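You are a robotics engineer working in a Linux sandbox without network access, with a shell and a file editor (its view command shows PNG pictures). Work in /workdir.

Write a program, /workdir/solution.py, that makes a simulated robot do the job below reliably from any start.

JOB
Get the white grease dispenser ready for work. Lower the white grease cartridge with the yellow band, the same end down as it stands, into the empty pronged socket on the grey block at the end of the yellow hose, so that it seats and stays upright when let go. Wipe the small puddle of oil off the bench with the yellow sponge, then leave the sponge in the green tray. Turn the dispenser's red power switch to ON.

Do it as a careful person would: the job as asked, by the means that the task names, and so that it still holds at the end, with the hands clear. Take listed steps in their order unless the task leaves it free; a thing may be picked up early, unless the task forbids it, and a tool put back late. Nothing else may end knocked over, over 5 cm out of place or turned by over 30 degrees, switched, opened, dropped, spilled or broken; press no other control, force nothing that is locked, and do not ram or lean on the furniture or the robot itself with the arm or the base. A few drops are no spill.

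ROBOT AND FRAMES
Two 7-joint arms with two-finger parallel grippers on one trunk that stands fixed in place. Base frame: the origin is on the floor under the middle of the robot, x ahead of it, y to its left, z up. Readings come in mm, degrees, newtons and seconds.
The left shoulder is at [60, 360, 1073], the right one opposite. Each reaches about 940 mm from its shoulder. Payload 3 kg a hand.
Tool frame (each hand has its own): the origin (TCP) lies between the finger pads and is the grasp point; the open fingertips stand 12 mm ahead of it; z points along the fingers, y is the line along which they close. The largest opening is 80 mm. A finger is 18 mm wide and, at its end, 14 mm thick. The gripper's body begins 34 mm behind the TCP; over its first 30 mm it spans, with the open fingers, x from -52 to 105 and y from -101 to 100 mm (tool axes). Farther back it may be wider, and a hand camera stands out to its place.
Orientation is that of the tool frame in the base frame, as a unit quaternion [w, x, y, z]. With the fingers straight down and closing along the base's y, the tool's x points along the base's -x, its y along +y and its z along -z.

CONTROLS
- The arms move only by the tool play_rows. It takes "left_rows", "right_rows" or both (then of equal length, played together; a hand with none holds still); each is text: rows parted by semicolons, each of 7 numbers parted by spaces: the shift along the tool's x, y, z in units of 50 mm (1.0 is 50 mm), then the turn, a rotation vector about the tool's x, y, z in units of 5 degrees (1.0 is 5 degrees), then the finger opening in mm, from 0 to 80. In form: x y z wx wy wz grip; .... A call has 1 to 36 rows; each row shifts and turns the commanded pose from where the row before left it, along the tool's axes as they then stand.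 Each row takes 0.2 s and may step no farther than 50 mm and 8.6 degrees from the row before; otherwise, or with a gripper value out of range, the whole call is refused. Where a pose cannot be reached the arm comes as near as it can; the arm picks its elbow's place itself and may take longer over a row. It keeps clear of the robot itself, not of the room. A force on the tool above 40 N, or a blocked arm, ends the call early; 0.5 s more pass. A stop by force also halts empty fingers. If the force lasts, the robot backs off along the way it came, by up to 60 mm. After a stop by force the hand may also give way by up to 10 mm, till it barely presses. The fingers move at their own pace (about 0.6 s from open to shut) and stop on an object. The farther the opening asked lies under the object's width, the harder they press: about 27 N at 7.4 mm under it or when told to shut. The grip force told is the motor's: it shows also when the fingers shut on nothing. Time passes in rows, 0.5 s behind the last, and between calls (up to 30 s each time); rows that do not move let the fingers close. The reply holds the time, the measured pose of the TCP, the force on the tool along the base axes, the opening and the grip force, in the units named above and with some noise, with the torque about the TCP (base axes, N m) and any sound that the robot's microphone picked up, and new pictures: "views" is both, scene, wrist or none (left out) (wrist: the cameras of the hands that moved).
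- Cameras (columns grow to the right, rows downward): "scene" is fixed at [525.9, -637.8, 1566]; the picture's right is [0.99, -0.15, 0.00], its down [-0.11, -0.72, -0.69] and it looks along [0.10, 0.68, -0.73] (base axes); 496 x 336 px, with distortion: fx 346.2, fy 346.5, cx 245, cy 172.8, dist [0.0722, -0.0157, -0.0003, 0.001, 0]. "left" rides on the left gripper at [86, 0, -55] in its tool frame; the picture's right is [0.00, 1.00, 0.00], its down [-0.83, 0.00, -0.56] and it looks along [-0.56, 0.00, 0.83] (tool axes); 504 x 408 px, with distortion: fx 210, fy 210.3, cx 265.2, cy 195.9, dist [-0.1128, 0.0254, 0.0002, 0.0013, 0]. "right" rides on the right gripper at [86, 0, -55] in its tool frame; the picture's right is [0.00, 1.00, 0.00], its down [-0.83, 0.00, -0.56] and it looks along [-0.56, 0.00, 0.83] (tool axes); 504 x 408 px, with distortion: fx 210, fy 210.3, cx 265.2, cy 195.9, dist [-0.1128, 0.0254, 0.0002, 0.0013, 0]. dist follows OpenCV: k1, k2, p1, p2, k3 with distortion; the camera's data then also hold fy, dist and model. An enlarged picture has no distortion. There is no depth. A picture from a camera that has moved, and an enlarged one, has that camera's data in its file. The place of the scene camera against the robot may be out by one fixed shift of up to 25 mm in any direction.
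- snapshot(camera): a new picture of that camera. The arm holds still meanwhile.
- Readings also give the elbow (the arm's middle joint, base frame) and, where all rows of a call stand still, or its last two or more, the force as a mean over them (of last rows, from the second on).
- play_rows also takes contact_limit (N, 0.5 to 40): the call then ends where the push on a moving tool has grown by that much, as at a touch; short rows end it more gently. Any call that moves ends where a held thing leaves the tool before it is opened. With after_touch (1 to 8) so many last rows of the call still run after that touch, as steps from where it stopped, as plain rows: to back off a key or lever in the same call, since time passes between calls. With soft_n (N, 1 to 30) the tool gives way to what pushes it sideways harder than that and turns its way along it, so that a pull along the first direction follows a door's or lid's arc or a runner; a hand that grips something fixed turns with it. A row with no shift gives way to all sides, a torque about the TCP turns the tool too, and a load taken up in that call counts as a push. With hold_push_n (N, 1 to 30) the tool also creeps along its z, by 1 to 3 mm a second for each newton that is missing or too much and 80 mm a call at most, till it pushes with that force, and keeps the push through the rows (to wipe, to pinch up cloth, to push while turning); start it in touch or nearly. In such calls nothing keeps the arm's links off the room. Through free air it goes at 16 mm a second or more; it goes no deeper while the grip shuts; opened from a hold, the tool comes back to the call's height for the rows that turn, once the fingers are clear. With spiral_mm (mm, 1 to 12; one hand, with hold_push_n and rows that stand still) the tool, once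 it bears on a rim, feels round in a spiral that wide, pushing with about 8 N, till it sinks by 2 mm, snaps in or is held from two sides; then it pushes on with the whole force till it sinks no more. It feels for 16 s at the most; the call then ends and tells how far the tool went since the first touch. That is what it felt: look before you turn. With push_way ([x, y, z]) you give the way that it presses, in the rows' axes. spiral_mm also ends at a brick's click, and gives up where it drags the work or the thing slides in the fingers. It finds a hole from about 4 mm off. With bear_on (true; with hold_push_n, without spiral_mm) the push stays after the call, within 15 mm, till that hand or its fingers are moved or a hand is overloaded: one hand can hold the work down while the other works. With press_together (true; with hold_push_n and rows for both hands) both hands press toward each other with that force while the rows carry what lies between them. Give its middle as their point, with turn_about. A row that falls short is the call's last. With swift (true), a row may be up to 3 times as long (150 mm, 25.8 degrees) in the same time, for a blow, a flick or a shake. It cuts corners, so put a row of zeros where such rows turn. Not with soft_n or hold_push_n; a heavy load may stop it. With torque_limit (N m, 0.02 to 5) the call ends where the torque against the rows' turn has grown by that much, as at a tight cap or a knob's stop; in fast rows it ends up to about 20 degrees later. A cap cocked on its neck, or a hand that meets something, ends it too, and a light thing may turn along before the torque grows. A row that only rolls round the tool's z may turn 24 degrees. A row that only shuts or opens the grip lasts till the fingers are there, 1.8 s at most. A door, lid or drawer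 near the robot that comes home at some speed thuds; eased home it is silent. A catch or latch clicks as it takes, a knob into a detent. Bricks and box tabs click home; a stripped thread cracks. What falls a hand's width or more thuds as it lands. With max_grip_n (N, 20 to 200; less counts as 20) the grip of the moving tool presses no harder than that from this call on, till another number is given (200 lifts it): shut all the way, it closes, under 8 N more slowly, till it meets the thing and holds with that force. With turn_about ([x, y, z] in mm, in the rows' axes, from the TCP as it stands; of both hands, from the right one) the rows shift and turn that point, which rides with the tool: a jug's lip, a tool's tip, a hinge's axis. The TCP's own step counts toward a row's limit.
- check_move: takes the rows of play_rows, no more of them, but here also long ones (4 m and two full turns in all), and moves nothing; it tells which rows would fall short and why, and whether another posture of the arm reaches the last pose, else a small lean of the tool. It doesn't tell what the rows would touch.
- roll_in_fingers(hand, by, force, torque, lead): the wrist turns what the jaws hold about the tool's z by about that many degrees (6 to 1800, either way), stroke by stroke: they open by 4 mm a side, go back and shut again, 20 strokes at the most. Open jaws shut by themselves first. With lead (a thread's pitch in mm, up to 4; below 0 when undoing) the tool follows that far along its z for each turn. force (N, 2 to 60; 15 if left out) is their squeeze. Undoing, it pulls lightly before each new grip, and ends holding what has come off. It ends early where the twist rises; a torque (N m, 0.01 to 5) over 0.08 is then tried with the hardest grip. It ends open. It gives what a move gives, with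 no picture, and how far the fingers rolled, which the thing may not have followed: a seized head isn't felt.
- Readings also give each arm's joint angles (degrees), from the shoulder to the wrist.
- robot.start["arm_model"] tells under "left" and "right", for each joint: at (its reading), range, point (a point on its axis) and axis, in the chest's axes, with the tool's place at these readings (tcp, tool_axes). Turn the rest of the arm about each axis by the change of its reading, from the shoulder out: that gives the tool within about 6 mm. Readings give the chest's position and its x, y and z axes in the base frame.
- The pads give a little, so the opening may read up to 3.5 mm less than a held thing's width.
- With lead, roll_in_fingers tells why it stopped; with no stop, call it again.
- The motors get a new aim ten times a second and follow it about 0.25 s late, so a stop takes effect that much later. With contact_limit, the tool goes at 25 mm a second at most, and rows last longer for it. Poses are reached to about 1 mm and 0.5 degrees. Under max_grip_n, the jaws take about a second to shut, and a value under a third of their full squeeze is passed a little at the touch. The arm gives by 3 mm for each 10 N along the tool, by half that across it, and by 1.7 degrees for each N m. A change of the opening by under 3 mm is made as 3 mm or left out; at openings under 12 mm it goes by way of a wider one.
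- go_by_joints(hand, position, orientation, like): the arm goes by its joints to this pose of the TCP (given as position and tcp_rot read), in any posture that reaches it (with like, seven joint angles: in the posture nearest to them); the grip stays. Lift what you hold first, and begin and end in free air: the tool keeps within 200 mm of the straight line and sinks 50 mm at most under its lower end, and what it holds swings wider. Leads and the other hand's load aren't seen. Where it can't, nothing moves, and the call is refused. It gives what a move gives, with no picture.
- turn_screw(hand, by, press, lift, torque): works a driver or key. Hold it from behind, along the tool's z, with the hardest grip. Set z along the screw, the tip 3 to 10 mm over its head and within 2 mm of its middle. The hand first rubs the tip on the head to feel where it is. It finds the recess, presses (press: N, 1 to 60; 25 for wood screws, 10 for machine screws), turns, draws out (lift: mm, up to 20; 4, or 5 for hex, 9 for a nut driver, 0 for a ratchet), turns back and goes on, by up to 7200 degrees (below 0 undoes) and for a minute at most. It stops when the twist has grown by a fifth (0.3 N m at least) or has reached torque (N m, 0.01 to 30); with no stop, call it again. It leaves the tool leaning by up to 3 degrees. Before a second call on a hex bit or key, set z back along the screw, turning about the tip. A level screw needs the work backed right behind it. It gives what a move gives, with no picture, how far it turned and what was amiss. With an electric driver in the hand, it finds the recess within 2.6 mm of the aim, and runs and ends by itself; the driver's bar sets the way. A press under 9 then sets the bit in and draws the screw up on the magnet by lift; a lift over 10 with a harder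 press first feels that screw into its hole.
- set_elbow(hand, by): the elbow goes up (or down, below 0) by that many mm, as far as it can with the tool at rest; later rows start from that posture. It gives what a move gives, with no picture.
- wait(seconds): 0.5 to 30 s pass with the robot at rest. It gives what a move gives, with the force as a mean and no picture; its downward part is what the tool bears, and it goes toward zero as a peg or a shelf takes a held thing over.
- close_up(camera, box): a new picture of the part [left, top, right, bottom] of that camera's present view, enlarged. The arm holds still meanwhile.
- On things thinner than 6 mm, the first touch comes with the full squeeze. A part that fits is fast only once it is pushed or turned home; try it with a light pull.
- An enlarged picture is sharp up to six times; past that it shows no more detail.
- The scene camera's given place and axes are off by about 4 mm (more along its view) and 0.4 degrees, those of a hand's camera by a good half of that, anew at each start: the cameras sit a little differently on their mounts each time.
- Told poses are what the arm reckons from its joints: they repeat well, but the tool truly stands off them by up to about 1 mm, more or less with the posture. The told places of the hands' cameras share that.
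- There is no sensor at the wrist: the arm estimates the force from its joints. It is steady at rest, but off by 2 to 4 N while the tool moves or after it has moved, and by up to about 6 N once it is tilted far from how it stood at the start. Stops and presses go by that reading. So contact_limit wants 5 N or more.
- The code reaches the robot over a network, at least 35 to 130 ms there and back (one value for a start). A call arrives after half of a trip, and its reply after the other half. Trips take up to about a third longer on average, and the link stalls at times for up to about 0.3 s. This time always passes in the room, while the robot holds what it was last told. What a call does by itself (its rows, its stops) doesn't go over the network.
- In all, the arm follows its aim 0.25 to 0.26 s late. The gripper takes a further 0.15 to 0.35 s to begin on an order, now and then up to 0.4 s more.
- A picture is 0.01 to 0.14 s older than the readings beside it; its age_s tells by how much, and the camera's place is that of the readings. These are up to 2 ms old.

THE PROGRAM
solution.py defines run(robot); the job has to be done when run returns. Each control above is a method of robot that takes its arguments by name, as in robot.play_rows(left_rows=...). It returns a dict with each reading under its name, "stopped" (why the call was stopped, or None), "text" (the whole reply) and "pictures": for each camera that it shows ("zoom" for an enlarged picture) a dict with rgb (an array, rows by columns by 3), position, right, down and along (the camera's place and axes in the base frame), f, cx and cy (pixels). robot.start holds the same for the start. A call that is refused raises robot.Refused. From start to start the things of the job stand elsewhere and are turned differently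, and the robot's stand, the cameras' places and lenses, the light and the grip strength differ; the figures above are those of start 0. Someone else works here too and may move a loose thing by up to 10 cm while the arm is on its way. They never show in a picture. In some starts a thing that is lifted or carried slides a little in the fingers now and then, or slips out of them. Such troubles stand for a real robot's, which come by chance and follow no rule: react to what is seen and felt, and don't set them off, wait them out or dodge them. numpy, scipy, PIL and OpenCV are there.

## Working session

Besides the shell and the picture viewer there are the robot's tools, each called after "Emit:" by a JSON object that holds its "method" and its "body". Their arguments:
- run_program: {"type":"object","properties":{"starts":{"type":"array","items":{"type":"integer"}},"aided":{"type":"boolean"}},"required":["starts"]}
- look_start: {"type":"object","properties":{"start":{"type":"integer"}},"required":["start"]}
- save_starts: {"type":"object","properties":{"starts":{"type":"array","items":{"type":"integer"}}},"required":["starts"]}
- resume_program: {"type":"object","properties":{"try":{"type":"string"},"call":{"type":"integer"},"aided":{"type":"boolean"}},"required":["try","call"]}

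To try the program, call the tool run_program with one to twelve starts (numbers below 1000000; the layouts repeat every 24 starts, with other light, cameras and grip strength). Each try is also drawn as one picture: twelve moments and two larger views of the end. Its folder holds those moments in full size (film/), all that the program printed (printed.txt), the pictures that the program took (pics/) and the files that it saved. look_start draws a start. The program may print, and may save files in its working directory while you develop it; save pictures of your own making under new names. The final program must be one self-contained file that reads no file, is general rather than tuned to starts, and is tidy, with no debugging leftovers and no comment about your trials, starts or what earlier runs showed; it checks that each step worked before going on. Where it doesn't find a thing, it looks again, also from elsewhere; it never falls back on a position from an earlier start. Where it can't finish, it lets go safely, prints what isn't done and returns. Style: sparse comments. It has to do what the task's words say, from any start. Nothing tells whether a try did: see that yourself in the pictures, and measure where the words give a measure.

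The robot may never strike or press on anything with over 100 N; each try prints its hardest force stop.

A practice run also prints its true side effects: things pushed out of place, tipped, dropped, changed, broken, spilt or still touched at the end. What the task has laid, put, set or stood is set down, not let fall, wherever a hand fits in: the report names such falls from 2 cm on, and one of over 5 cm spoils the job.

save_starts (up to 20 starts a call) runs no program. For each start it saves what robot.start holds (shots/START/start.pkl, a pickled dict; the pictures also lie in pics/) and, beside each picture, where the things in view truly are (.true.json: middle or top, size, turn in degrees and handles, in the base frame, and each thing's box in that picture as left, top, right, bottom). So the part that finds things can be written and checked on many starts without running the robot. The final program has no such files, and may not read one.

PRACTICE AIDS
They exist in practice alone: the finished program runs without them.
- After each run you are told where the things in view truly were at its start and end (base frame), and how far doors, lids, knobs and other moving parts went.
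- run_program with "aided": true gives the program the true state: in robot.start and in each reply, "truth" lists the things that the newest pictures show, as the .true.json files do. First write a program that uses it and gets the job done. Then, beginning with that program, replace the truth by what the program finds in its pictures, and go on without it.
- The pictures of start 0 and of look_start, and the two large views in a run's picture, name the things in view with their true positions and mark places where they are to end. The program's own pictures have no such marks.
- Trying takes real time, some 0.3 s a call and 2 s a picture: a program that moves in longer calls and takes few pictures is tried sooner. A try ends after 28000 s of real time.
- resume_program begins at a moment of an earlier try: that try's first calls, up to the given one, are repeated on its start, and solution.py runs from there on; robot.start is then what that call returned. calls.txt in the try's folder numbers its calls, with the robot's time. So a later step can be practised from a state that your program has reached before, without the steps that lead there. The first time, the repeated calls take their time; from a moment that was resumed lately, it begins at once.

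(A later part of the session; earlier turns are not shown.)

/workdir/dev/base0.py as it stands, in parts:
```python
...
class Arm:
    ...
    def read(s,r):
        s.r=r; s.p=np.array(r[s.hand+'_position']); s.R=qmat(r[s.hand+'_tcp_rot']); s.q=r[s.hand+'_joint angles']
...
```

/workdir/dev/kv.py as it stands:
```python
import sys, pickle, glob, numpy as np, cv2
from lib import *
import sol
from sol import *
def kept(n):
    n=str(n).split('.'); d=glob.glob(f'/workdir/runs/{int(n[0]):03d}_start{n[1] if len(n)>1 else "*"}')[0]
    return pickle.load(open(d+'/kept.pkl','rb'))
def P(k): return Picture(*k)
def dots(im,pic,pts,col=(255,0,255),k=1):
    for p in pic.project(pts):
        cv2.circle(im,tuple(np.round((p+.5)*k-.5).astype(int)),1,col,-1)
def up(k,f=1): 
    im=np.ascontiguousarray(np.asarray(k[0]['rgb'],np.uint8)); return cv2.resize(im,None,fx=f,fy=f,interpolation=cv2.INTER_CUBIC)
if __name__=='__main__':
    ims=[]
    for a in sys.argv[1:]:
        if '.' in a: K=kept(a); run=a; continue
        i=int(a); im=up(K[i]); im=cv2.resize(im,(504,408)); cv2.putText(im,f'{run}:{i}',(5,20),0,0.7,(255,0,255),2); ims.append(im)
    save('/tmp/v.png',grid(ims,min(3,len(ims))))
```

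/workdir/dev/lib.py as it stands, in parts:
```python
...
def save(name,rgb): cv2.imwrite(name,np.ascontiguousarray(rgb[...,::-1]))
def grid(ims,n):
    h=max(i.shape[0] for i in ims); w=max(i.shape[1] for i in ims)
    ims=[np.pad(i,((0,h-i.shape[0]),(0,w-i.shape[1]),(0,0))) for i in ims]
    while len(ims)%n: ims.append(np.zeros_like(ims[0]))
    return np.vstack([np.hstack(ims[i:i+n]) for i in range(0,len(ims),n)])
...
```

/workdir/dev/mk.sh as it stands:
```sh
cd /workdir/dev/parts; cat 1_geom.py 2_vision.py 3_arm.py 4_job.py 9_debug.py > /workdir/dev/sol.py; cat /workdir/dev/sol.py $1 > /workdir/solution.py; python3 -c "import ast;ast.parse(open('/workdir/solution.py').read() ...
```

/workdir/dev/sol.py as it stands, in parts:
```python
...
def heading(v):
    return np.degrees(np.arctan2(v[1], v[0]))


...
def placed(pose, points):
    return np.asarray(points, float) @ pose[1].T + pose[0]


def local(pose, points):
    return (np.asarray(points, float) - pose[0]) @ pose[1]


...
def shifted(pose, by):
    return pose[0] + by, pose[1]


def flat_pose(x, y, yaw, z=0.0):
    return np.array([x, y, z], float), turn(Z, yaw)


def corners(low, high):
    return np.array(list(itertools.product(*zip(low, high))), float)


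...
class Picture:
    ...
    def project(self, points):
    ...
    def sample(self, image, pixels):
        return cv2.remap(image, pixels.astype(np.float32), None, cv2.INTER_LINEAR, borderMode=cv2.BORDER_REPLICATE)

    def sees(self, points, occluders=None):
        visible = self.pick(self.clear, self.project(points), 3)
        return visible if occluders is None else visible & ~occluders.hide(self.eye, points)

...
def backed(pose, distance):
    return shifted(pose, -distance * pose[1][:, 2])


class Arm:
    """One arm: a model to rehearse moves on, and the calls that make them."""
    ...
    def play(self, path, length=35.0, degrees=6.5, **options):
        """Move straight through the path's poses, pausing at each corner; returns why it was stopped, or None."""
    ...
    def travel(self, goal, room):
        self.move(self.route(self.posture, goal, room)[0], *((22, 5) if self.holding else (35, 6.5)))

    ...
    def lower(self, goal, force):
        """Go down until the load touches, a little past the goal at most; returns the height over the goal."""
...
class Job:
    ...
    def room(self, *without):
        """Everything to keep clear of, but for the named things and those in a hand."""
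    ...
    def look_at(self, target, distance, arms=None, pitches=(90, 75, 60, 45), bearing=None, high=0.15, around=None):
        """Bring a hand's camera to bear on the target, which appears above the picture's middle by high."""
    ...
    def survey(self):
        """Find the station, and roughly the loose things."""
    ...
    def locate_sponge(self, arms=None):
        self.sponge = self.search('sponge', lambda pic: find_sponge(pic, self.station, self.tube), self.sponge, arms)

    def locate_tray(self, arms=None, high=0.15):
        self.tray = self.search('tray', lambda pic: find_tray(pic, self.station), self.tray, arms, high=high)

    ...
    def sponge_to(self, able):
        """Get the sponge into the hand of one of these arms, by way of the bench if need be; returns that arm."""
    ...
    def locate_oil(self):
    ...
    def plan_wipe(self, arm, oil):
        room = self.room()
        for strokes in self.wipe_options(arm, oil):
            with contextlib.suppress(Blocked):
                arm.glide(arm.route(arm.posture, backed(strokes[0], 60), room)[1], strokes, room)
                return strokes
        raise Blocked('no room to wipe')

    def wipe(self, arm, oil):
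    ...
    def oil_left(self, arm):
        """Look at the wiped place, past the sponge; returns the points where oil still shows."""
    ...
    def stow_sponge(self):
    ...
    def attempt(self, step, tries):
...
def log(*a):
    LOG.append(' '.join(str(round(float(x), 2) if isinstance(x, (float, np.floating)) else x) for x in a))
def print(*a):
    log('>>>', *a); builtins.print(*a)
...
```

Emit:
{"method": "run_program", "body": {"starts": [143,144,145,146,147,148,149,150,151,152,153,154]}}

```text
start 143: the program ran to its end; ended at 161 s after 99 calls; force stops 0; side effects: none; picture: runs/019_start143/film.png
truly, at the start (base frame, mm): grease cartridge middle [758.0, 123.0, 882.0], turned -139.0 degrees; cartridge socket top [890.0, 15.0, 860.0], turned -90.0 degrees; sponge middle [670.0, 130.0, 835.0]; parts tray middle [701.0, -267.0, 845.0], turned -91.0 degrees; grease dispenser power switch middle [795.0, -306.0, 905.0], turned to 0.0 degrees (shut 0.0, open 90.0); grease dispenser dose button middle [801.0, -394.0, 905.0], slid to -0.0 (shut 0.0, open 2.0); grease dispenser grease nozzle middle [890.0, -130.0, 1025.0], slid to -0.0 (shut 0.0, open 77.0); solder pot power switch middle [795.0, 420.0, 905.0], turned to 0.0 degrees (shut 0.0, open 90.0); coil bench right drawer middle [709.0, -270.0, 721.0], slid to 0.0 (shut 0.0, open 336.0)
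truly, at the end (base frame, mm): grease cartridge middle [891.0, 16.0, 922.0], turned -149.0 degrees; cartridge socket top [890.0, 15.0, 860.0], turned -90.0 degrees; sponge middle [698.0, -266.0, 840.0]; parts tray middle [701.0, -267.0, 845.0], turned -91.0 degrees; grease dispenser power switch middle [795.0, -306.0, 905.0], turned to 88.9 degrees (shut 0.0, open 90.0)
truly, parts that move: grease dispenser power switch turns from 0 (shut) to 90 (open) degrees: 0 at the start, 0 to 88.9 on the way, 88.9 at the end; grease dispenser dose button slides from 0 (shut) to 2 (open) mm: -0 at the start, -0 to -0 on the way, -0 at the end; grease dispenser grease nozzle slides from 0 (shut) to 77 (open) mm: -0 at the start, -0 to -0 on the way, -0 at the end; solder pot power switch turns from 0 (shut) to 90 (open) degrees: 0 at the start, 0 to 0 on the way, 0 at the end; coil bench right drawer slides from 0 (shut) to 336 (open) mm: 0 at the start, 0 to 0 on the way, 0 at the end
Done.

start 144: the program ran to its end; ended at 190 s after 116 calls; force stops 0; side effects: none; picture: runs/019_start144/film.png
truly, at the start (base frame, mm): grease cartridge middle [803.0, 225.0, 882.0], turned -93.0 degrees; cartridge socket top [890.0, 115.0, 860.0], turned -90.0 degrees; sponge middle [670.0, 230.0, 835.0]; parts tray middle [660.0, -268.0, 845.0], turned 49.0 degrees; grease dispenser power switch middle [795.0, -206.0, 905.0], turned to 0.0 degrees (shut 0.0, open 90.0); grease dispenser dose button middle [801.0, -294.0, 905.0], slid to -0.0 (shut 0.0, open 2.0)
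truly, at the end (base frame, mm): grease cartridge middle [889.0, 117.0, 922.0], turned -113.0 degrees; cartridge socket top [890.0, 115.0, 860.0], turned -90.0 degrees; sponge middle [662.0, -269.0, 840.0]; parts tray middle [660.0, -268.0, 845.0], turned 49.0 degrees; grease dispenser power switch middle [795.0, -206.0, 905.0], turned to 90.0 degrees (shut 0.0, open 90.0)
truly, parts that move: grease dispenser power switch turns from 0 (shut) to 90 (open) degrees: 0 at the start, 0 to 90 on the way, 90 at the end; grease dispenser dose button slides from 0 (shut) to 2 (open) mm: -0 at the start, -0 to -0 on the way, -0 at the end; grease dispenser grease nozzle slides from 0 (shut) to 77 (open) mm: -0 at the start, -0 to -0 on the way, -0 at the end; solder pot power switch turns from 0 (shut) to 90 (open) degrees: 0 at the start, 0 to 0 on the way, 0 at the end; coil bench right drawer slides from 0 (shut) to 336 (open) mm: 0 at the start, 0 to 0 on the way, 0 at the end; staking press left button slides from 0 (shut) to 2 (open) mm: -0 at the start, -0 to -0 on the way, -0 at the end
Done.

start 145: the program ran to its end; ended at 162 s after 95 calls; force stops 0; side effects: none; picture: runs/019_start145/film.png
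truly, at the start (base frame, mm): grease cartridge middle [367.0, 921.0, 882.0], turned -28.0 degrees; cartridge socket top [548.0, 711.0, 860.0], turned -45.0 degrees; sponge middle [311.0, 637.0, 835.0]; parts tray middle [648.0, 295.0, 845.0], turned 163.0 degrees; grease dispenser power switch middle [708.0, 417.0, 905.0], turned to 0.0 degrees (shut 0.0, open 90.0); grease dispenser grease nozzle middle [651.0, 608.0, 1025.0], slid to -0.0 (shut 0.0, open 77.0)
truly, at the end (base frame, mm): grease cartridge middle [546.0, 711.0, 922.0], turned -149.0 degrees; cartridge socket top [548.0, 711.0, 860.0], turned -45.0 degrees; sponge middle [646.0, 295.0, 840.0]; parts tray middle [648.0, 295.0, 845.0], turned 163.0 degrees; grease dispenser power switch middle [708.0, 417.0, 905.0], turned to 90.0 degrees (shut 0.0, open 90.0); grease dispenser grease nozzle middle [651.0, 608.0, 1025.0], slid to -0.0 (shut 0.0, open 77.0)
truly, parts that move: grease dispenser power switch turns from 0 (shut) to 90 (open) degrees: 0 at the start, 0 to 90 on the way, 90 at the end; grease dispenser grease nozzle slides from 0 (shut) to 77 (open) mm: -0 at the start, -0 to -0 on the way, -0 at the end; solder pot power switch turns from 0 (shut) to 90 (open) degrees: 0 at the start, 0 to 0 on the way, 0 at the end; coil bench right drawer slides from 0 (shut) to 336 (open) mm: 0 at the start, 0 to 0 on the way, 0 at the end; grease dispenser dose button slides from 0 (shut) to 2 (open) mm: -0 at the start, -0 to -0 on the way, -0 at the end; staking press left button slides from 0 (shut) to 2 (open) mm: -0 at the start, -0 to -0 on the way, -0 at the end
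Done.

start 146: the program ran to its end; ended at 204 s after 114 calls; force stops 0; side effects: none; picture: runs/019_start146/film.png
truly, at the start (base frame, mm): grease cartridge middle [824.0, 311.0, 882.0], turned 130.0 degrees; cartridge socket top [940.0, 65.0, 860.0], turned -90.0 degrees; sponge middle [720.0, 180.0, 835.0]; parts tray middle [731.0, -214.0, 845.0], turned 59.0 degrees; grease dispenser power switch middle [845.0, -256.0, 905.0], turned to 0.0 degrees (shut 0.0, open 90.0); grease dispenser dose button middle [851.0, -344.0, 905.0], slid to -0.0 (shut 0.0, open 2.0); grease dispenser grease nozzle middle [940.0, -80.0, 1025.0], slid to -0.0 (shut 0.0, open 77.0); coil bench right drawer middle [759.0, -220.0, 721.0], slid to 0.0 (shut 0.0, open 336.0)
truly, at the end (base frame, mm): grease cartridge middle [940.0, 63.0, 922.0], turned 82.0 degrees; cartridge socket top [940.0, 65.0, 860.0], turned -90.0 degrees; sponge middle [734.0, -216.0, 840.0]; parts tray middle [731.0, -214.0, 845.0], turned 59.0 degrees; grease dispenser power switch middle [845.0, -256.0, 905.0], turned to 90.0 degrees (shut 0.0, open 90.0)
truly, parts that move: grease dispenser power switch turns from 0 (shut) to 90 (open) degrees: 0 at the start, 0 to 90 on the way, 90 at the end; grease dispenser dose button slides from 0 (shut) to 2 (open) mm: -0 at the start, -0 to -0 on the way, -0 at the end; grease dispenser grease nozzle slides from 0 (shut) to 77 (open) mm: -0 at the start, -0 to -0 on the way, -0 at the end; coil bench right drawer slides from 0 (shut) to 336 (open) mm: 0 at the start, 0 to 0 on the way, 0 at the end; solder pot power switch turns from 0 (shut) to 90 (open) degrees: 0 at the start, 0 to 0 on the way, 0 at the end; staking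 press left button slides from 0 (shut) to 2 (open) mm: -0 at the start, -0 to -0 on the way, -0 at the end
Done.

start 147: the program ran to its end; ended at 169 s after 100 calls; force stops 0; side effects: none; picture: runs/019_start147/film.png
truly, at the start (base frame, mm): grease cartridge middle [735.0, 197.0, 882.0], turned -66.0 degrees; cartridge socket top [890.0, 15.0, 860.0], turned -90.0 degrees; sponge middle [670.0, 130.0, 835.0]; parts tray middle [662.0, -381.0, 845.0], turned 71.0 degrees; grease dispenser power switch middle [795.0, -306.0, 905.0], turned to 0.0 degrees (shut 0.0, open 90.0); grease dispenser dose button middle [801.0, -394.0, 905.0], slid to -0.0 (shut 0.0, open 2.0); grease dispenser grease nozzle middle [890.0, -130.0, 1025.0], slid to -0.0 (shut 0.0, open 77.0); coil bench right drawer middle [709.0, -270.0, 721.0], slid to 0.0 (shut 0.0, open 336.0)
truly, at the end (base frame, mm): grease cartridge middle [888.0, 18.0, 922.0], turned -87.0 degrees; cartridge socket top [890.0, 15.0, 860.0], turned -90.0 degrees; sponge middle [663.0, -380.0, 840.0]; parts tray middle [662.0, -381.0, 845.0], turned 71.0 degrees; grease dispenser power switch middle [795.0, -306.0, 905.0], turned to 88.8 degrees (shut 0.0, open 90.0)
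truly, parts that move: grease dispenser power switch turns from 0 (shut) to 90 (open) degrees: 0 at the start, 0 to 88.8 on the way, 88.8 at the end; grease dispenser dose button slides from 0 (shut) to 2 (open) mm: -0 at the start, -0 to -0 on the way, -0 at the end; grease dispenser grease nozzle slides from 0 (shut) to 77 (open) mm: -0 at the start, -0 to -0 on the way, -0 at the end; coil bench right drawer slides from 0 (shut) to 336 (open) mm: 0 at the start, 0 to 0 on the way, 0 at the end; solder pot power switch turns from 0 (shut) to 90 (open) degrees: 0 at the start, 0 to 0 on the way, 0 at the end; staking press left button slides from 0 (shut) to 2 (open) mm: -0 at the start, -0 to -0 on the way, -0 at the end
Done.

start 148: the program ran to its end; ended at 186 s after 109 calls; force stops 0; side effects: none; picture: runs/019_start148/film.png
truly, at the start (base frame, mm): grease cartridge middle [842.0, 345.0, 882.0], turned 125.0 degrees; cartridge socket top [890.0, 115.0, 860.0], turned -90.0 degrees; sponge middle [670.0, 230.0, 835.0]; parts tray middle [668.0, -250.0, 845.0], turned 87.0 degrees; grease dispenser power switch middle [795.0, -206.0, 905.0], turned to 0.0 degrees (shut 0.0, open 90.0); grease dispenser dose button middle [801.0, -294.0, 905.0], slid to -0.0 (shut 0.0, open 2.0); grease dispenser grease nozzle middle [890.0, -30.0, 1025.0], slid to -0.0 (shut 0.0, open 77.0); coil bench right drawer middle [709.0, -170.0, 721.0], slid to 0.0 (shut 0.0, open 336.0); crimped cable lead middle [670.0, 768.0, 827.0], turned -90.0 degrees
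truly, at the end (base frame, mm): grease cartridge middle [888.0, 116.0, 923.0], turned 54.0 degrees; cartridge socket top [890.0, 115.0, 860.0], turned -90.0 degrees; sponge middle [668.0, -253.0, 840.0]; parts tray middle [668.0, -250.0, 845.0], turned 87.0 degrees; grease dispenser power switch middle [795.0, -206.0, 905.0], turned to 90.0 degrees (shut 0.0, open 90.0)
truly, parts that move: grease dispenser power switch turns from 0 (shut) to 90 (open) degrees: 0 at the start, 0 to 90 on the way, 90 at the end; grease dispenser dose button slides from 0 (shut) to 2 (open) mm: -0 at the start, -0 to -0 on the way, -0 at the end; grease dispenser grease nozzle slides from 0 (shut) to 77 (open) mm: -0 at the start, -0 to -0 on the way, -0 at the end; coil bench right drawer slides from 0 (shut) to 336 (open) mm: 0 at the start, 0 to 0 on the way, 0 at the end; solder pot power switch turns from 0 (shut) to 90 (open) degrees: 0 at the start, 0 to 0 on the way, 0 at the end; staking press left button slides from 0 (shut) to 2 (open) mm: -0 at the start, -0 to -0 on the way, -0 at the end
Done.

start 149: the program ran to its end; ended at 190 s after 108 calls; force stops 0; side effects: none; picture: runs/019_start149/film.png
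truly, at the start (base frame, mm): grease cartridge middle [905.0, 273.0, 882.0], turned -135.0 degrees; cartridge socket top [890.0, 65.0, 860.0], turned -90.0 degrees; sponge middle [670.0, 180.0, 835.0]; parts tray middle [692.0, -271.0, 845.0], turned -178.0 degrees; grease dispenser power switch middle [795.0, -256.0, 905.0], turned to 0.0 degrees (shut 0.0, open 90.0); grease dispenser dose button middle [801.0, -344.0, 905.0], slid to -0.0 (shut 0.0, open 2.0); crimped cable lead middle [670.0, 718.0, 827.0], turned -90.0 degrees
truly, at the end (base frame, mm): grease cartridge middle [888.0, 65.0, 922.0], turned 165.0 degrees; cartridge socket top [890.0, 65.0, 860.0], turned -90.0 degrees; sponge middle [690.0, -277.0, 840.0]; parts tray middle [692.0, -271.0, 845.0], turned -178.0 degrees; grease dispenser power switch middle [795.0, -256.0, 905.0], turned to 90.0 degrees (shut 0.0, open 90.0)
truly, parts that move: grease dispenser power switch turns from 0 (shut) to 90 (open) degrees: 0 at the start, 0 to 90 on the way, 90 at the end; grease dispenser dose button slides from 0 (shut) to 2 (open) mm: -0 at the start, -0 to -0 on the way, -0 at the end; solder pot power switch turns from 0 (shut) to 90 (open) degrees: 0 at the start, 0 to 0 on the way, 0 at the end; grease dispenser grease nozzle slides from 0 (shut) to 77 (open) mm: -0 at the start, -0 to -0 on the way, -0 at the end; coil bench right drawer slides from 0 (shut) to 336 (open) mm: 0 at the start, 0 to 0 on the way, 0 at the end
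Done.

start 150: the program ran to its end; ended at 175 s after 100 calls; force stops 0; side effects: none; picture: runs/019_start150/film.png
truly, at the start (base frame, mm): grease cartridge middle [773.0, 266.0, 882.0], turned 91.0 degrees; cartridge socket top [890.0, 15.0, 860.0], turned -90.0 degrees; sponge middle [670.0, 130.0, 835.0]; parts tray middle [635.0, -239.0, 845.0], turned -94.0 degrees; grease dispenser power switch middle [795.0, -306.0, 905.0], turned to 0.0 degrees (shut 0.0, open 90.0); solder pot power switch middle [795.0, 420.0, 905.0], turned to 0.0 degrees (shut 0.0, open 90.0); grease dispenser grease nozzle middle [890.0, -130.0, 1025.0], slid to -0.0 (shut 0.0, open 77.0); grease dispenser dose button middle [801.0, -394.0, 905.0], slid to -0.0 (shut 0.0, open 2.0)
truly, at the end (base frame, mm): grease cartridge middle [890.0, 14.0, 922.0], turned 71.0 degrees; cartridge socket top [890.0, 15.0, 860.0], turned -90.0 degrees; sponge middle [637.0, -238.0, 840.0]; parts tray middle [635.0, -239.0, 845.0], turned -94.0 degrees; grease dispenser power switch middle [795.0, -306.0, 905.0], turned to 90.0 degrees (shut 0.0, open 90.0)
truly, parts that move: grease dispenser power switch turns from 0 (shut) to 90 (open) degrees: 0 at the start, 0 to 90 on the way, 90 at the end; solder pot power switch turns from 0 (shut) to 90 (open) degrees: 0 at the start, 0 to 0 on the way, 0 at the end; grease dispenser grease nozzle slides from 0 (shut) to 77 (open) mm: -0 at the start, -0 to -0 on the way, -0 at the end; grease dispenser dose button slides from 0 (shut) to 2 (open) mm: -0 at the start, -0 to -0 on the way, -0 at the end; coil bench right drawer slides from 0 (shut) to 336 (open) mm: 0 at the start, 0 to 0 on the way, 0 at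 the end
Done.

start 151: the program ran to its end; ended at 156 s after 93 calls; force stops 0; side effects: none; picture: runs/019_start151/film.png
truly, at the start (base frame, mm): grease cartridge middle [713.0, 316.0, 882.0], turned -22.0 degrees; cartridge socket top [890.0, 115.0, 860.0], turned -90.0 degrees; sponge middle [670.0, 230.0, 835.0]; parts tray middle [658.0, -61.0, 845.0], turned 22.0 degrees; grease dispenser power switch middle [795.0, -206.0, 905.0], turned to 0.0 degrees (shut 0.0, open 90.0); grease dispenser dose button middle [801.0, -294.0, 905.0], slid to -0.0 (shut 0.0, open 2.0); grease dispenser grease nozzle middle [890.0, -30.0, 1025.0], slid to -0.0 (shut 0.0, open 77.0)
truly, at the end (base frame, mm): grease cartridge middle [891.0, 117.0, 922.0], turned -51.0 degrees; cartridge socket top [890.0, 115.0, 860.0], turned -90.0 degrees; sponge middle [658.0, -62.0, 840.0]; parts tray middle [658.0, -61.0, 845.0], turned 23.0 degrees; grease dispenser power switch middle [795.0, -206.0, 905.0], turned to 90.0 degrees (shut 0.0, open 90.0)
truly, parts that move: grease dispenser power switch turns from 0 (shut) to 90 (open) degrees: 0 at the start, 0 to 90 on the way, 90 at the end; grease dispenser dose button slides from 0 (shut) to 2 (open) mm: -0 at the start, -0 to -0 on the way, -0 at the end; grease dispenser grease nozzle slides from 0 (shut) to 77 (open) mm: -0 at the start, -0 to -0 on the way, -0 at the end; solder pot power switch turns from 0 (shut) to 90 (open) degrees: 0 at the start, 0 to 0 on the way, 0 at the end; coil bench right drawer slides from 0 (shut) to 336 (open) mm: 0 at the start, 0 to 0 on the way, 0 at the end; staking press left button slides from 0 (shut) to 2 (open) mm: -0 at the start, -0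 to -0 on the way, -0 at the end
Done.

start 152: the program ran to its end; ended at 157 s after 96 calls; force stops 0; side effects: none; picture: runs/019_start152/film.png
truly, at the start (base frame, mm): grease cartridge middle [874.0, 185.0, 882.0], turned 99.0 degrees; cartridge socket top [890.0, 65.0, 860.0], turned -90.0 degrees; sponge middle [670.0, 180.0, 835.0]; parts tray middle [674.0, -117.0, 845.0], turned 176.0 degrees; grease dispenser power switch middle [795.0, -256.0, 905.0], turned to 0.0 degrees (shut 0.0, open 90.0); grease dispenser dose button middle [801.0, -344.0, 905.0], slid to -0.0 (shut 0.0, open 2.0); grease dispenser grease nozzle middle [890.0, -80.0, 1025.0], slid to -0.0 (shut 0.0, open 77.0); solder pot power switch middle [795.0, 470.0, 905.0], turned to 0.0 degrees (shut 0.0, open 90.0)
truly, at the end (base frame, mm): grease cartridge middle [890.0, 66.0, 922.0], turned 78.0 degrees; cartridge socket top [890.0, 65.0, 860.0], turned -90.0 degrees; sponge middle [678.0, -120.0, 840.0]; parts tray middle [674.0, -117.0, 845.0], turned 176.0 degrees; grease dispenser power switch middle [795.0, -256.0, 905.0], turned to 90.0 degrees (shut 0.0, open 90.0)
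truly, parts that move: grease dispenser power switch turns from 0 (shut) to 90 (open) degrees: 0 at the start, 0 to 90 on the way, 90 at the end; grease dispenser dose button slides from 0 (shut) to 2 (open) mm: -0 at the start, -0 to -0 on the way, -0 at the end; grease dispenser grease nozzle slides from 0 (shut) to 77 (open) mm: -0 at the start, -0 to -0 on the way, -0 at the end; solder pot power switch turns from 0 (shut) to 90 (open) degrees: 0 at the start, 0 to 0 on the way, 0 at the end; coil bench right drawer slides from 0 (shut) to 336 (open) mm: 0 at the start, 0 to 0 on the way, 0 at the end; staking press left button slides from 0 (shut) to 2 (open) mm: -0 at the start, -0 to -0 on the way, -0 at the end
Done.

start 153: the program ran to its end; ended at 188 s after 111 calls; force stops 0; side effects: none; picture: runs/019_start153/film.png
truly, at the start (base frame, mm): grease cartridge middle [864.0, 262.0, 882.0], turned -179.0 degrees; cartridge socket top [890.0, 65.0, 860.0], turned -90.0 degrees; sponge middle [670.0, 180.0, 835.0]; parts tray middle [674.0, -246.0, 845.0], turned 46.0 degrees; grease dispenser power switch middle [795.0, -256.0, 905.0], turned to 0.0 degrees (shut 0.0, open 90.0); grease dispenser dose button middle [801.0, -344.0, 905.0], slid to -0.0 (shut 0.0, open 2.0)
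truly, at the end (base frame, mm): grease cartridge middle [890.0, 67.0, 922.0], turned 141.0 degrees; cartridge socket top [890.0, 65.0, 860.0], turned -90.0 degrees; sponge middle [675.0, -250.0, 840.0]; parts tray middle [674.0, -246.0, 845.0], turned 46.0 degrees; grease dispenser power switch middle [795.0, -256.0, 905.0], turned to 90.0 degrees (shut 0.0, open 90.0)
truly, parts that move: grease dispenser power switch turns from 0 (shut) to 90 (open) degrees: 0 at the start, 0 to 90 on the way, 90 at the end; grease dispenser dose button slides from 0 (shut) to 2 (open) mm: -0 at the start, -0 to -0 on the way, -0 at the end; solder pot power switch turns from 0 (shut) to 90 (open) degrees: 0 at the start, 0 to 0 on the way, 0 at the end; grease dispenser grease nozzle slides from 0 (shut) to 77 (open) mm: -0 at the start, -0 to -0 on the way, -0 at the end; coil bench right drawer slides from 0 (shut) to 336 (open) mm: 0 at the start, 0 to 0 on the way, 0 at the end
Done.

start 154: the program ran to its end; ended at 182 s after 109 calls; force stops 0; side effects: none; picture: runs/019_start154/film.png
truly, at the start (base frame, mm): grease cartridge middle [773.0, 388.0, 882.0], turned -125.0 degrees; cartridge socket top [890.0, 115.0, 860.0], turned -90.0 degrees; sponge middle [670.0, 230.0, 835.0]; parts tray middle [655.0, -286.0, 845.0], turned 14.0 degrees; grease dispenser power switch middle [795.0, -206.0, 905.0], turned to 0.0 degrees (shut 0.0, open 90.0); grease dispenser dose button middle [801.0, -294.0, 905.0], slid to -0.0 (shut 0.0, open 2.0); grease dispenser grease nozzle middle [890.0, -30.0, 1025.0], slid to -0.0 (shut 0.0, open 77.0); solder pot power switch middle [795.0, 520.0, 905.0], turned to 0.0 degrees (shut 0.0, open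 90.0); coil bench right drawer middle [709.0, -170.0, 721.0], slid to 0.0 (shut 0.0, open 336.0)
truly, at the end (base frame, mm): grease cartridge middle [889.0, 116.0, 922.0], turned -165.0 degrees; cartridge socket top [890.0, 115.0, 860.0], turned -90.0 degrees; sponge middle [653.0, -286.0, 840.0]; parts tray middle [655.0, -286.0, 845.0], turned 14.0 degrees; grease dispenser power switch middle [795.0, -206.0, 905.0], turned to 90.0 degrees (shut 0.0, open 90.0)
truly, parts that move: grease dispenser power switch turns from 0 (shut) to 90 (open) degrees: 0 at the start, 0 to 90 on the way, 90 at the end; grease dispenser dose button slides from 0 (shut) to 2 (open) mm: -0 at the start, -0 to -0 on the way, -0 at the end; grease dispenser grease nozzle slides from 0 (shut) to 77 (open) mm: -0 at the start, -0 to -0 on the way, -0 at the end; solder pot power switch turns from 0 (shut) to 90 (open) degrees: 0 at the start, 0 to 0 on the way, 0 at the end; coil bench right drawer slides from 0 (shut) to 336 (open) mm: 0 at the start, 0 to 0 on the way, 0 at the end; staking press left button slides from 0 (shut) to 2 (open) mm: -0 at the start, -0 to -0 on the way, -0 at the end
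Done.
```

```bash
cd /workdir/dev; cat sm.py; python3 sm.py 19 | cut -c1-220
```

```text
import sys,glob,re,pickle,numpy as np,cv2
sys.path.insert(0,'/workdir/dev')
from kv import *
ims=[]
for n in sys.argv[1:]:
  for d in sorted(glob.glob(f'/workdir/runs/{int(n):03d}_start*'),key=lambda d:int(d.split('start')[1])):
    L=open(d+'/log.txt').read().split('\n'); K=pickle.load(open(d+'/kept.pkl','rb')); s=d.split('start')[1]
    g=lambda p:[l[len(p):].strip() for l in L if l.startswith(p)]
    sq=lambda x:re.sub(r'\s+',' ',str(x)).replace("'",'').replace('[ ','[').replace(' ]',']')
    builtins.print(s,'foot',sq(g('foot')),'seated',sq(g('seated')),'oil',sq([x[:70] for x in g('oil left')]),'trays',len(g('found tray')),'strokes',sq([x.split()[0] for x in g('stroke')]),'knob',re.findall(r'float64\((-?\d+\.\d)',' '.join(g('knob'))),'None'*len(g('knob None')),sq(g('>>>')))
    ids=[int(L[i-1].split()[1]) for i,l in enumerate(L) if l.startswith('oil left')]
    for i in ids[-1:]:
        pic=P(K[i]); o=[l for l in L if l.startswith('station')][0]; v=[float(x) for x in re.findall(r'-?\d+\.?\d*',o)]; st=flat_pose(v[0],v[1],v[3])
        u,w=np.meshgrid(np.arange(-100,-280,-.75),np.arange(85,-95,-.75),indexing='ij')
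        im=pic.sample(np.asarray(K[i][0]['rgb'],np.float32),pic.project(placed(st,np.stack([u,w,u*0+820],-1))))
        im=np.clip(im*(140/np.median(im[...,1])),0,255).astype(np.uint8); cv2.putText(im,s,(5,20),0,0.7,(255,0,255),2); ims.append(im)
if ims: save('/tmp/v.png',grid(ims,min(6,len(ims))))
143 foot [[0.61 -0.48 -2.91]] seated [[1.06 0.02 -3.46]] oil [[] 11458] trays 2 strokes [24, 33, 33] knob ['-44.5', '-21.1', '11.6', '44.8']  [Done.]
144 foot [[-0.92 0.69 -0.56]] seated [[-1.04 0.39 -1.82]] oil [[] 11642] trays 2 strokes [33, 33, 25.05] knob ['-44.5', '-11.8', '22.9', '45.2']  [Done.]
145 foot [[-0.81 -0.15 -3.52]] seated [[-1.12 0.61 -2.97]] oil [[] 11960] trays 2 strokes [33, 33, 26.99] knob ['-45.0', '-11.6', '21.0', '45.0']  [Done.]
146 foot [[0.05 -0.97 0.22]] seated [[0.47 -1.33 -0.3]] oil [[] 12549] trays 2 strokes [33, 33, 26.37] knob ['-45.1', '-11.4', '21.6', '44.8']  [Done.]
147 foot [[-1.22 0.73 0.06]] seated [[-0.44 1.47 -1.14]] oil [[] 11873] trays 2 strokes [24, 33, 33] knob ['-44.1', '-21.1', '10.8', '44.0']  [Done.]
148 foot [[-0.32 -1.15 -1.38]] seated [[-0.55 -0.17 -2.11]] oil [[] 11625] trays 2 strokes [33, 33, 26.34] knob ['-44.8', '-12.1', '21.6', '44.2']  [Done.]
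149 foot [[-0.75 -0.72 -1.36]] seated [[-0.41 -1.17 -1.73]] oil [[] 11816] trays 2 strokes [33, 33, 24.36] knob ['-44.3', '-10.8', '23.6', '44.5']  [Done.]
150 foot [[0.82 -1.55 -0.14]] seated [[1.36 -1.68 -0.73]] oil [[] 11449] trays 2 strokes [33, 33, 27.02] knob ['-44.4', '-12.0', '20.9', '44.4']  [Done.]
151 foot [[1.01 -1.02 -1.47]] seated [[1.43 -0.28 -0.69]] oil [[] 11154] trays 2 strokes [33, 33, 25.22] knob ['-44.8', '-10.6', '22.7', '44.6']  [Done.]
152 foot [[0.39 0.75 -1.64]] seated [[0.66 -0.11 -2.72]] oil [[] 11852] trays 2 strokes [33, 33, 26.67] knob ['-45.2', '-12.2', '21.3', '45.1']  [Done.]
153 foot [[0.68 0.86 -2.06]] seated [[1.12 0.9 -2.1]] oil [[] 11876] trays 2 strokes [33, 33, 27.05] knob ['-44.6', '-12.6', '20.9', '45.3']  [Done.]
154 foot [[0.72 0.7 -1.61]] seated [[0.82 1.18 -1.55]] oil [[] 11878] trays 2 strokes [33, 33, 23.71] knob ['-45.0', '-11.4', '24.2', '45.0']  [Done.]
```

View /tmp/v.png

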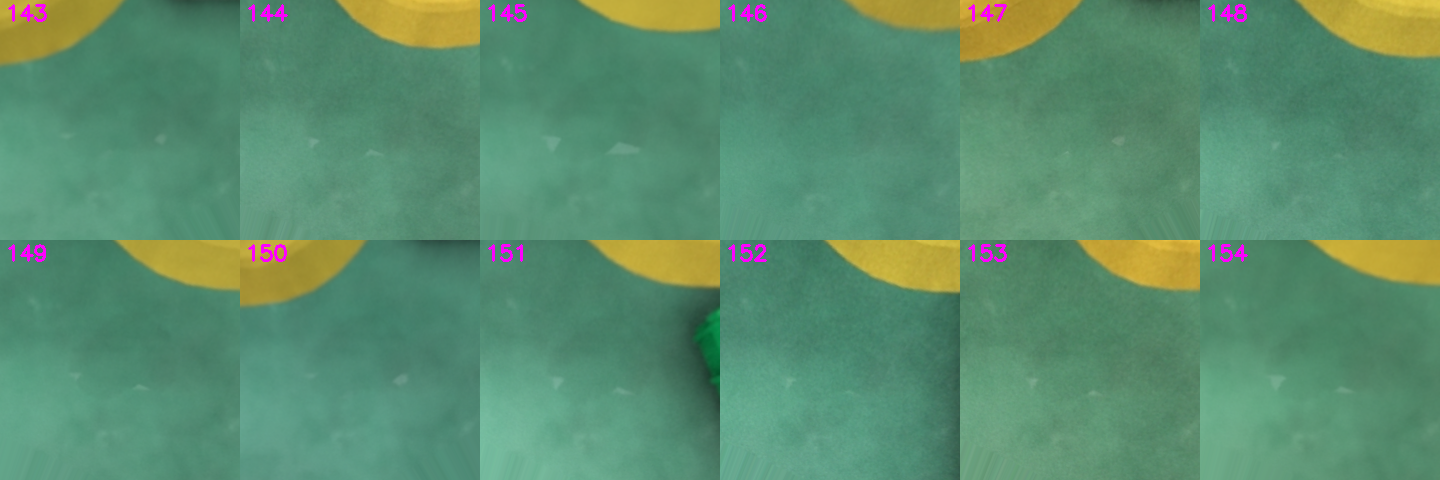

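```bash
cd /workdir/dev; cat > o3.py <<'E'
from kv import *
import re
ims=[]
for run in sys.argv[1:]:
    K=kept(run); n=run.split('.'); d=glob.glob(f'/workdir/runs/{int(n[0]):03d}_start{n[1]}')[0]; L=open(d+'/log.txt').read().split('\n')
    o=[l for l in L if l.startswith('station')][0]; v=[float(x) for x in re.findall(r'-?\d+\.?\d*',o)]; st=flat_pose(v[0],v[1],v[3])
    mid=placed(st,(-187,-7,820))
    for i,k in enumerate(K):
        pic=P(k)
        if pic.on_hand and pic.sees(placed(st,corners((-215,-40,820),(-160,30,820)))).all() and np.linalg.norm(pic.eye-mid)<330 and len(k[0]['rgb'])>0:
            u,w=np.meshgrid(np.arange(-130,-250,-.6),np.arange(55,-65,-.6),indexing='ij')
            im=pic.sample(np.asarray(k[0]['rgb'],np.float32),pic.project(placed(st,np.stack([u,w,u*0+820],-1))))
            im=np.clip(im*(140/np.median(im[...,1])),0,255).astype(np.uint8); cv2.putText(im,f'{n[1]}:{i}',(5,20),0,0.6,(255,0,255),2); ims.append(im)
save('/tmp/v.png',grid(ims[:28],7))
E
python3 o3.py 19.145 19.144
```

```text
(no output)
```

View /tmp/v.png

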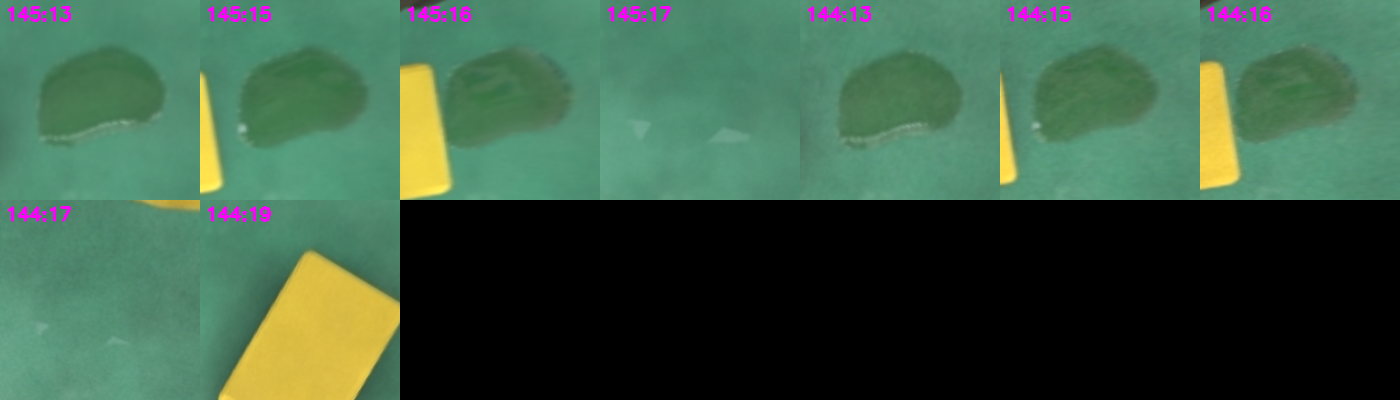

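```bash
cd /workdir/dev; cat parts/xa.py parts/xb.py; cat > parts/xe.py <<'E'

def work(self):
    self.survey(); self.locate_tray(); self.oil = self.locate_oil(); self.locate_sponge()
    arm = self.sponge_to([self.arms[0]])
    strokes = self.plan_wipe(arm, self.oil)
    arm.travel(backed(strokes[0], 60), self.room()); arm.lower(strokes[0], 5)
    level = arm.pose[0][2] - strokes[0][0][2]
    arm.play([shifted(strokes[1], level * Z)], 12, hold_push_n=6); arm.play([backed(arm.pose, 60)], 15)
    self.oil_left(arm)
    for _ in range(4):
        self.wipe(arm, self.oil); self.oil_left(arm)
    self.look_at(self.oil.mean(0), 230, [arm], (90, 75), heading(self.oil.mean(0) - arm.shoulder) + 60, 0.4)
    self.look_at(self.oil.mean(0), 230, [arm], (65,), heading(self.oil.mean(0) - arm.shoulder) - 40, 0.4)
    self.stow_sponge()
Job.work = work
E
sh mk.sh xe.py
```

```text
def work(self):
    self.survey(); self.wipe_oil(); arm = self.working
    for k, az in enumerate((0, 90, 45)):
        globals()['twist'] = lambda a, pose, az=az: 5 * angle(pose[1][:, 1], aim(az, 90)[:, 1]) / 90
        self.wipe(arm, self.oil); self.oil_left(arm)
    self.set_down(arm); self.withdraw()
    self.look_at(self.oil.mean(0), 300); log('oil left')
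    self.look_at(self.oil.mean(0), 200, pitches=(60,)); log('oil left')
Job.work = work
def work(self):
    self.survey(); self.wipe_oil(); arm = self.working
    for k in range(4):
        self.robot.wait(seconds=20); arm.picture(); log('oil left')
    self.set_down(arm); self.withdraw()
Job.work = work
```

Emit:
{"method": "run_program", "body": {"starts": [145]}}

```text
start 145: the program ran to its end; ended at 156 s after 69 calls; force stops 0; side effects: none; picture: runs/020_start145/film.png
truly, at the start (base frame, mm): grease cartridge middle [367.0, 921.0, 882.0], turned -28.0 degrees; cartridge socket top [548.0, 711.0, 860.0], turned -45.0 degrees; sponge middle [311.0, 637.0, 835.0]; parts tray middle [648.0, 295.0, 845.0], turned 163.0 degrees; grease dispenser power switch middle [708.0, 417.0, 905.0], turned to 0.0 degrees (shut 0.0, open 90.0); grease dispenser grease nozzle middle [651.0, 608.0, 1025.0], slid to -0.0 (shut 0.0, open 77.0)
truly, at the end (base frame, mm): grease cartridge middle [367.0, 921.0, 882.0], turned -28.0 degrees; sponge middle [645.0, 295.0, 840.0]; parts tray middle [648.0, 295.0, 845.0], turned 163.0 degrees; grease dispenser power switch middle [708.0, 417.0, 905.0], turned to 0.0 degrees (shut 0.0, open 90.0); grease dispenser dose button middle [774.0, 358.0, 905.0], slid to -0.0 (shut 0.0, open 2.0); grease dispenser grease nozzle middle [651.0, 608.0, 1025.0], slid to -0.0 (shut 0.0, open 77.0); coil bench right drawer middle [622.0, 381.0, 721.0], slid to 0.0 (shut 0.0, open 336.0)
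truly, parts that move: grease dispenser power switch turns from 0 (shut) to 90 (open) degrees: 0 at the start, 0 to 0 on the way, 0 at the end; grease dispenser grease nozzle slides from 0 (shut) to 77 (open) mm: -0 at the start, -0 to -0 on the way, -0 at the end; grease dispenser dose button slides from 0 (shut) to 2 (open) mm: -0 at the start, -0 to -0 on the way, -0 at the end; coil bench right drawer slides from 0 (shut) to 336 (open) mm: 0 at the start, 0 to 0 on the way, 0 at the end; solder pot power switch turns from 0 (shut) to 90 (open) degrees: 0 at the start, 0 to 0 on the way, 0 at the end; staking press left button slides from 0 (shut) to 2 (open) mm: -0 at the start, -0 to -0 on the way, -0 at the end
```

```bash
cd /workdir/dev; sh mk.sh; grep -E 'oil left|hold_push' ../runs/020_start145/log.txt | cut -c1-200; python3 o3.py 20.145
```

```text
left play 8 {'hold_push_n': 6} at [417.4 603.6 840.8] err [-0.29 -2.39 -2.4 ] w 15.1 F [-0.6, -8.2, 5.2] t 39.6  
oil left [(956.25, array([-193.26,   -5.28,  820.  ]))] 11677
left play 22 {'hold_push_n': 6} at [459.4 516.2 840.1] err [-1.33  2.35 -2.4 ] w 15.1 F [-4.5, 6.5, 5.2] t 56.1  
left play 26 {'hold_push_n': 6} at [454.4 510.1 840.6] err [-0.27 -0.25  0.5 ] w 15.0 F [-2.5, 6.1, 4.8] t 61.9  
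oil left [] 11726
left play 23 {'hold_push_n': 6} at [459.6 517.  840.2] err [-1.13  3.15 -3.  ] w 15.0 F [-5.8, 6.3, 5.4] t 78.2  
left play 26 {'hold_push_n': 6} at [454.9 509.6 840.5] err [ 0.23 -0.75  0.3 ] w 15.0 F [-3.9, 6.3, 5.4] t 84.0  
oil left [] 11745
left play 23 {'hold_push_n': 6} at [458.9 516.4 840. ] err [-1.83  2.55 -3.5 ] w 15.0 F [-3.4, 7.6, 7.0] t 100.3  
left play 26 {'hold_push_n': 6} at [455.  509.9 840.3] err [ 0.33 -0.45  0.3 ] w 15.0 F [-3.1, 5.5, 4.0] t 106.2  
oil left [] 11722
left play 23 {'hold_push_n': 6} at [459.4 516.7 840.1] err [-1.33  2.85 -2.5 ] w 15.0 F [-4.7, 6.4, 5.2] t 122.4  
left play 26 {'hold_push_n': 6} at [454.5 510.1 840. ] err [-0.17 -0.25 -0.1 ] w 15.0 F [-3.5, 8.1, 6.0] t 128.2  
oil left [] 11744
```

View /tmp/v.png

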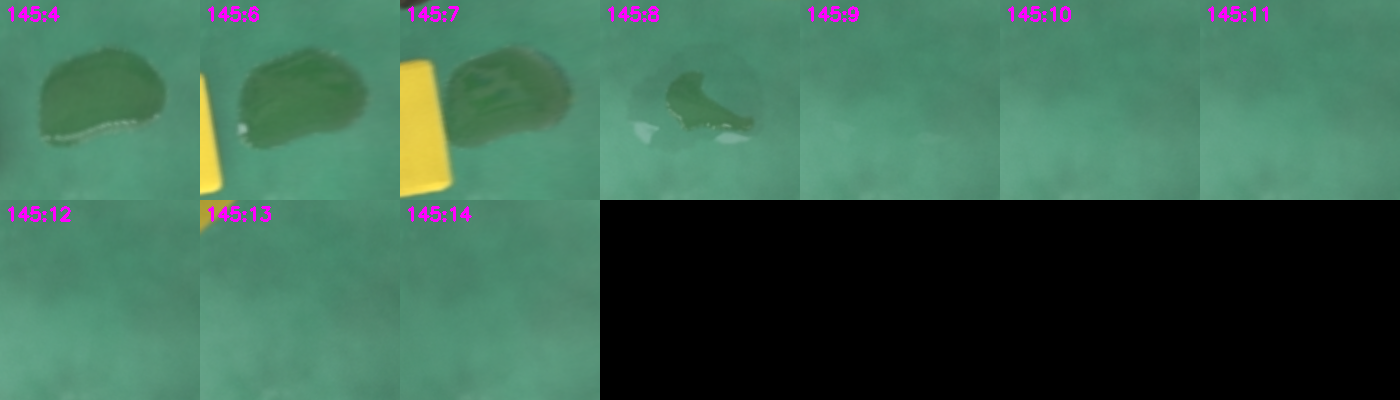

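```bash
cd /workdir/dev; python3 o3.py 13.16
```

```text
(no output)
```

View /tmp/v.png

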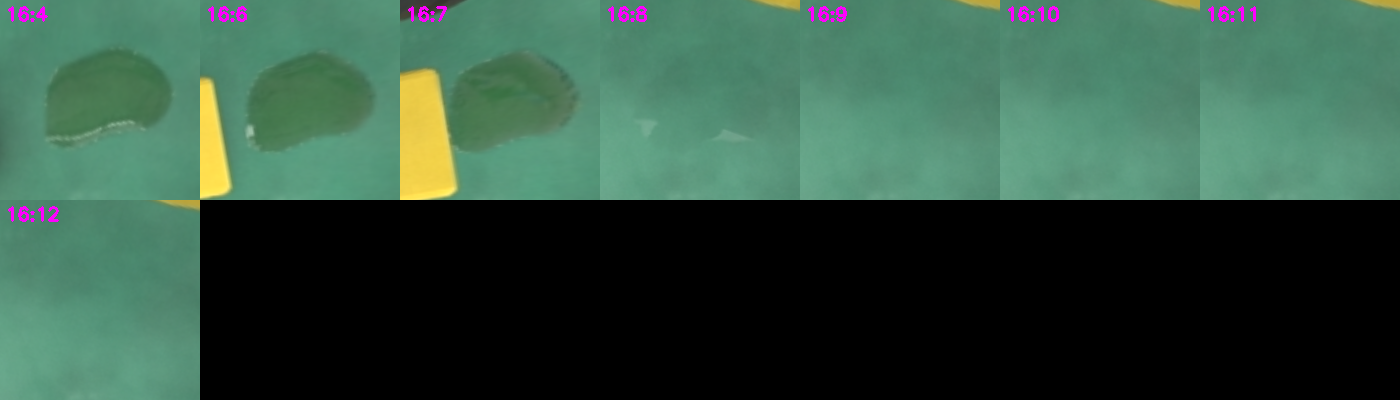

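```bash
cd /workdir/dev; cat > parts/xf.py <<'E'

_send = Arm.send
TEST = {}
def send(self, rows, **options):
    if not TEST:
        rng = np.random.default_rng(int(self.robot.start['pictures']['scene']['rgb'].astype(int).sum()))
        TEST.update(cartridge=1, sponge=int(rng.integers(2, 7)), at=rng.uniform(0.3, 1.0), at2=rng.uniform(0.4, 1.0))
    rows = [list(r) for r in rows]
    travel = sum(np.linalg.norm(r[:3]) for r in rows) * 50
    what = self.holding
    if what and not options and travel > 55 and self.width > 5 and (what == 'sponge' or self.pose[0][2] > 990):
        TEST[what] -= 1
        if TEST[what] == 0:
            k = max(int(len(rows) * TEST['at' if what == 'cartridge' else 'at2']) - 3, 0)
            rows = rows[:k] + [r[:6] + [46 if what == 'cartridge' else 66] for r in rows[k:k + 3]]
            _send(self, rows)
            print('TEST DROP', what, local(JOB[0].station, self.pose[0]).round())
            return _send(self, [[0] * 7])
    return _send(self, rows, **options)
Arm.send = send
JOB = []
def work(self):
    JOB.append(self)
    self.survey()
    print([self.attempt(step, 5) for step in (self.seat_cartridge, self.wipe_oil, self.stow_sponge, self.withdraw)])
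Job.work = work
E
sh mk.sh xf.py
```

```text
(no output)
```

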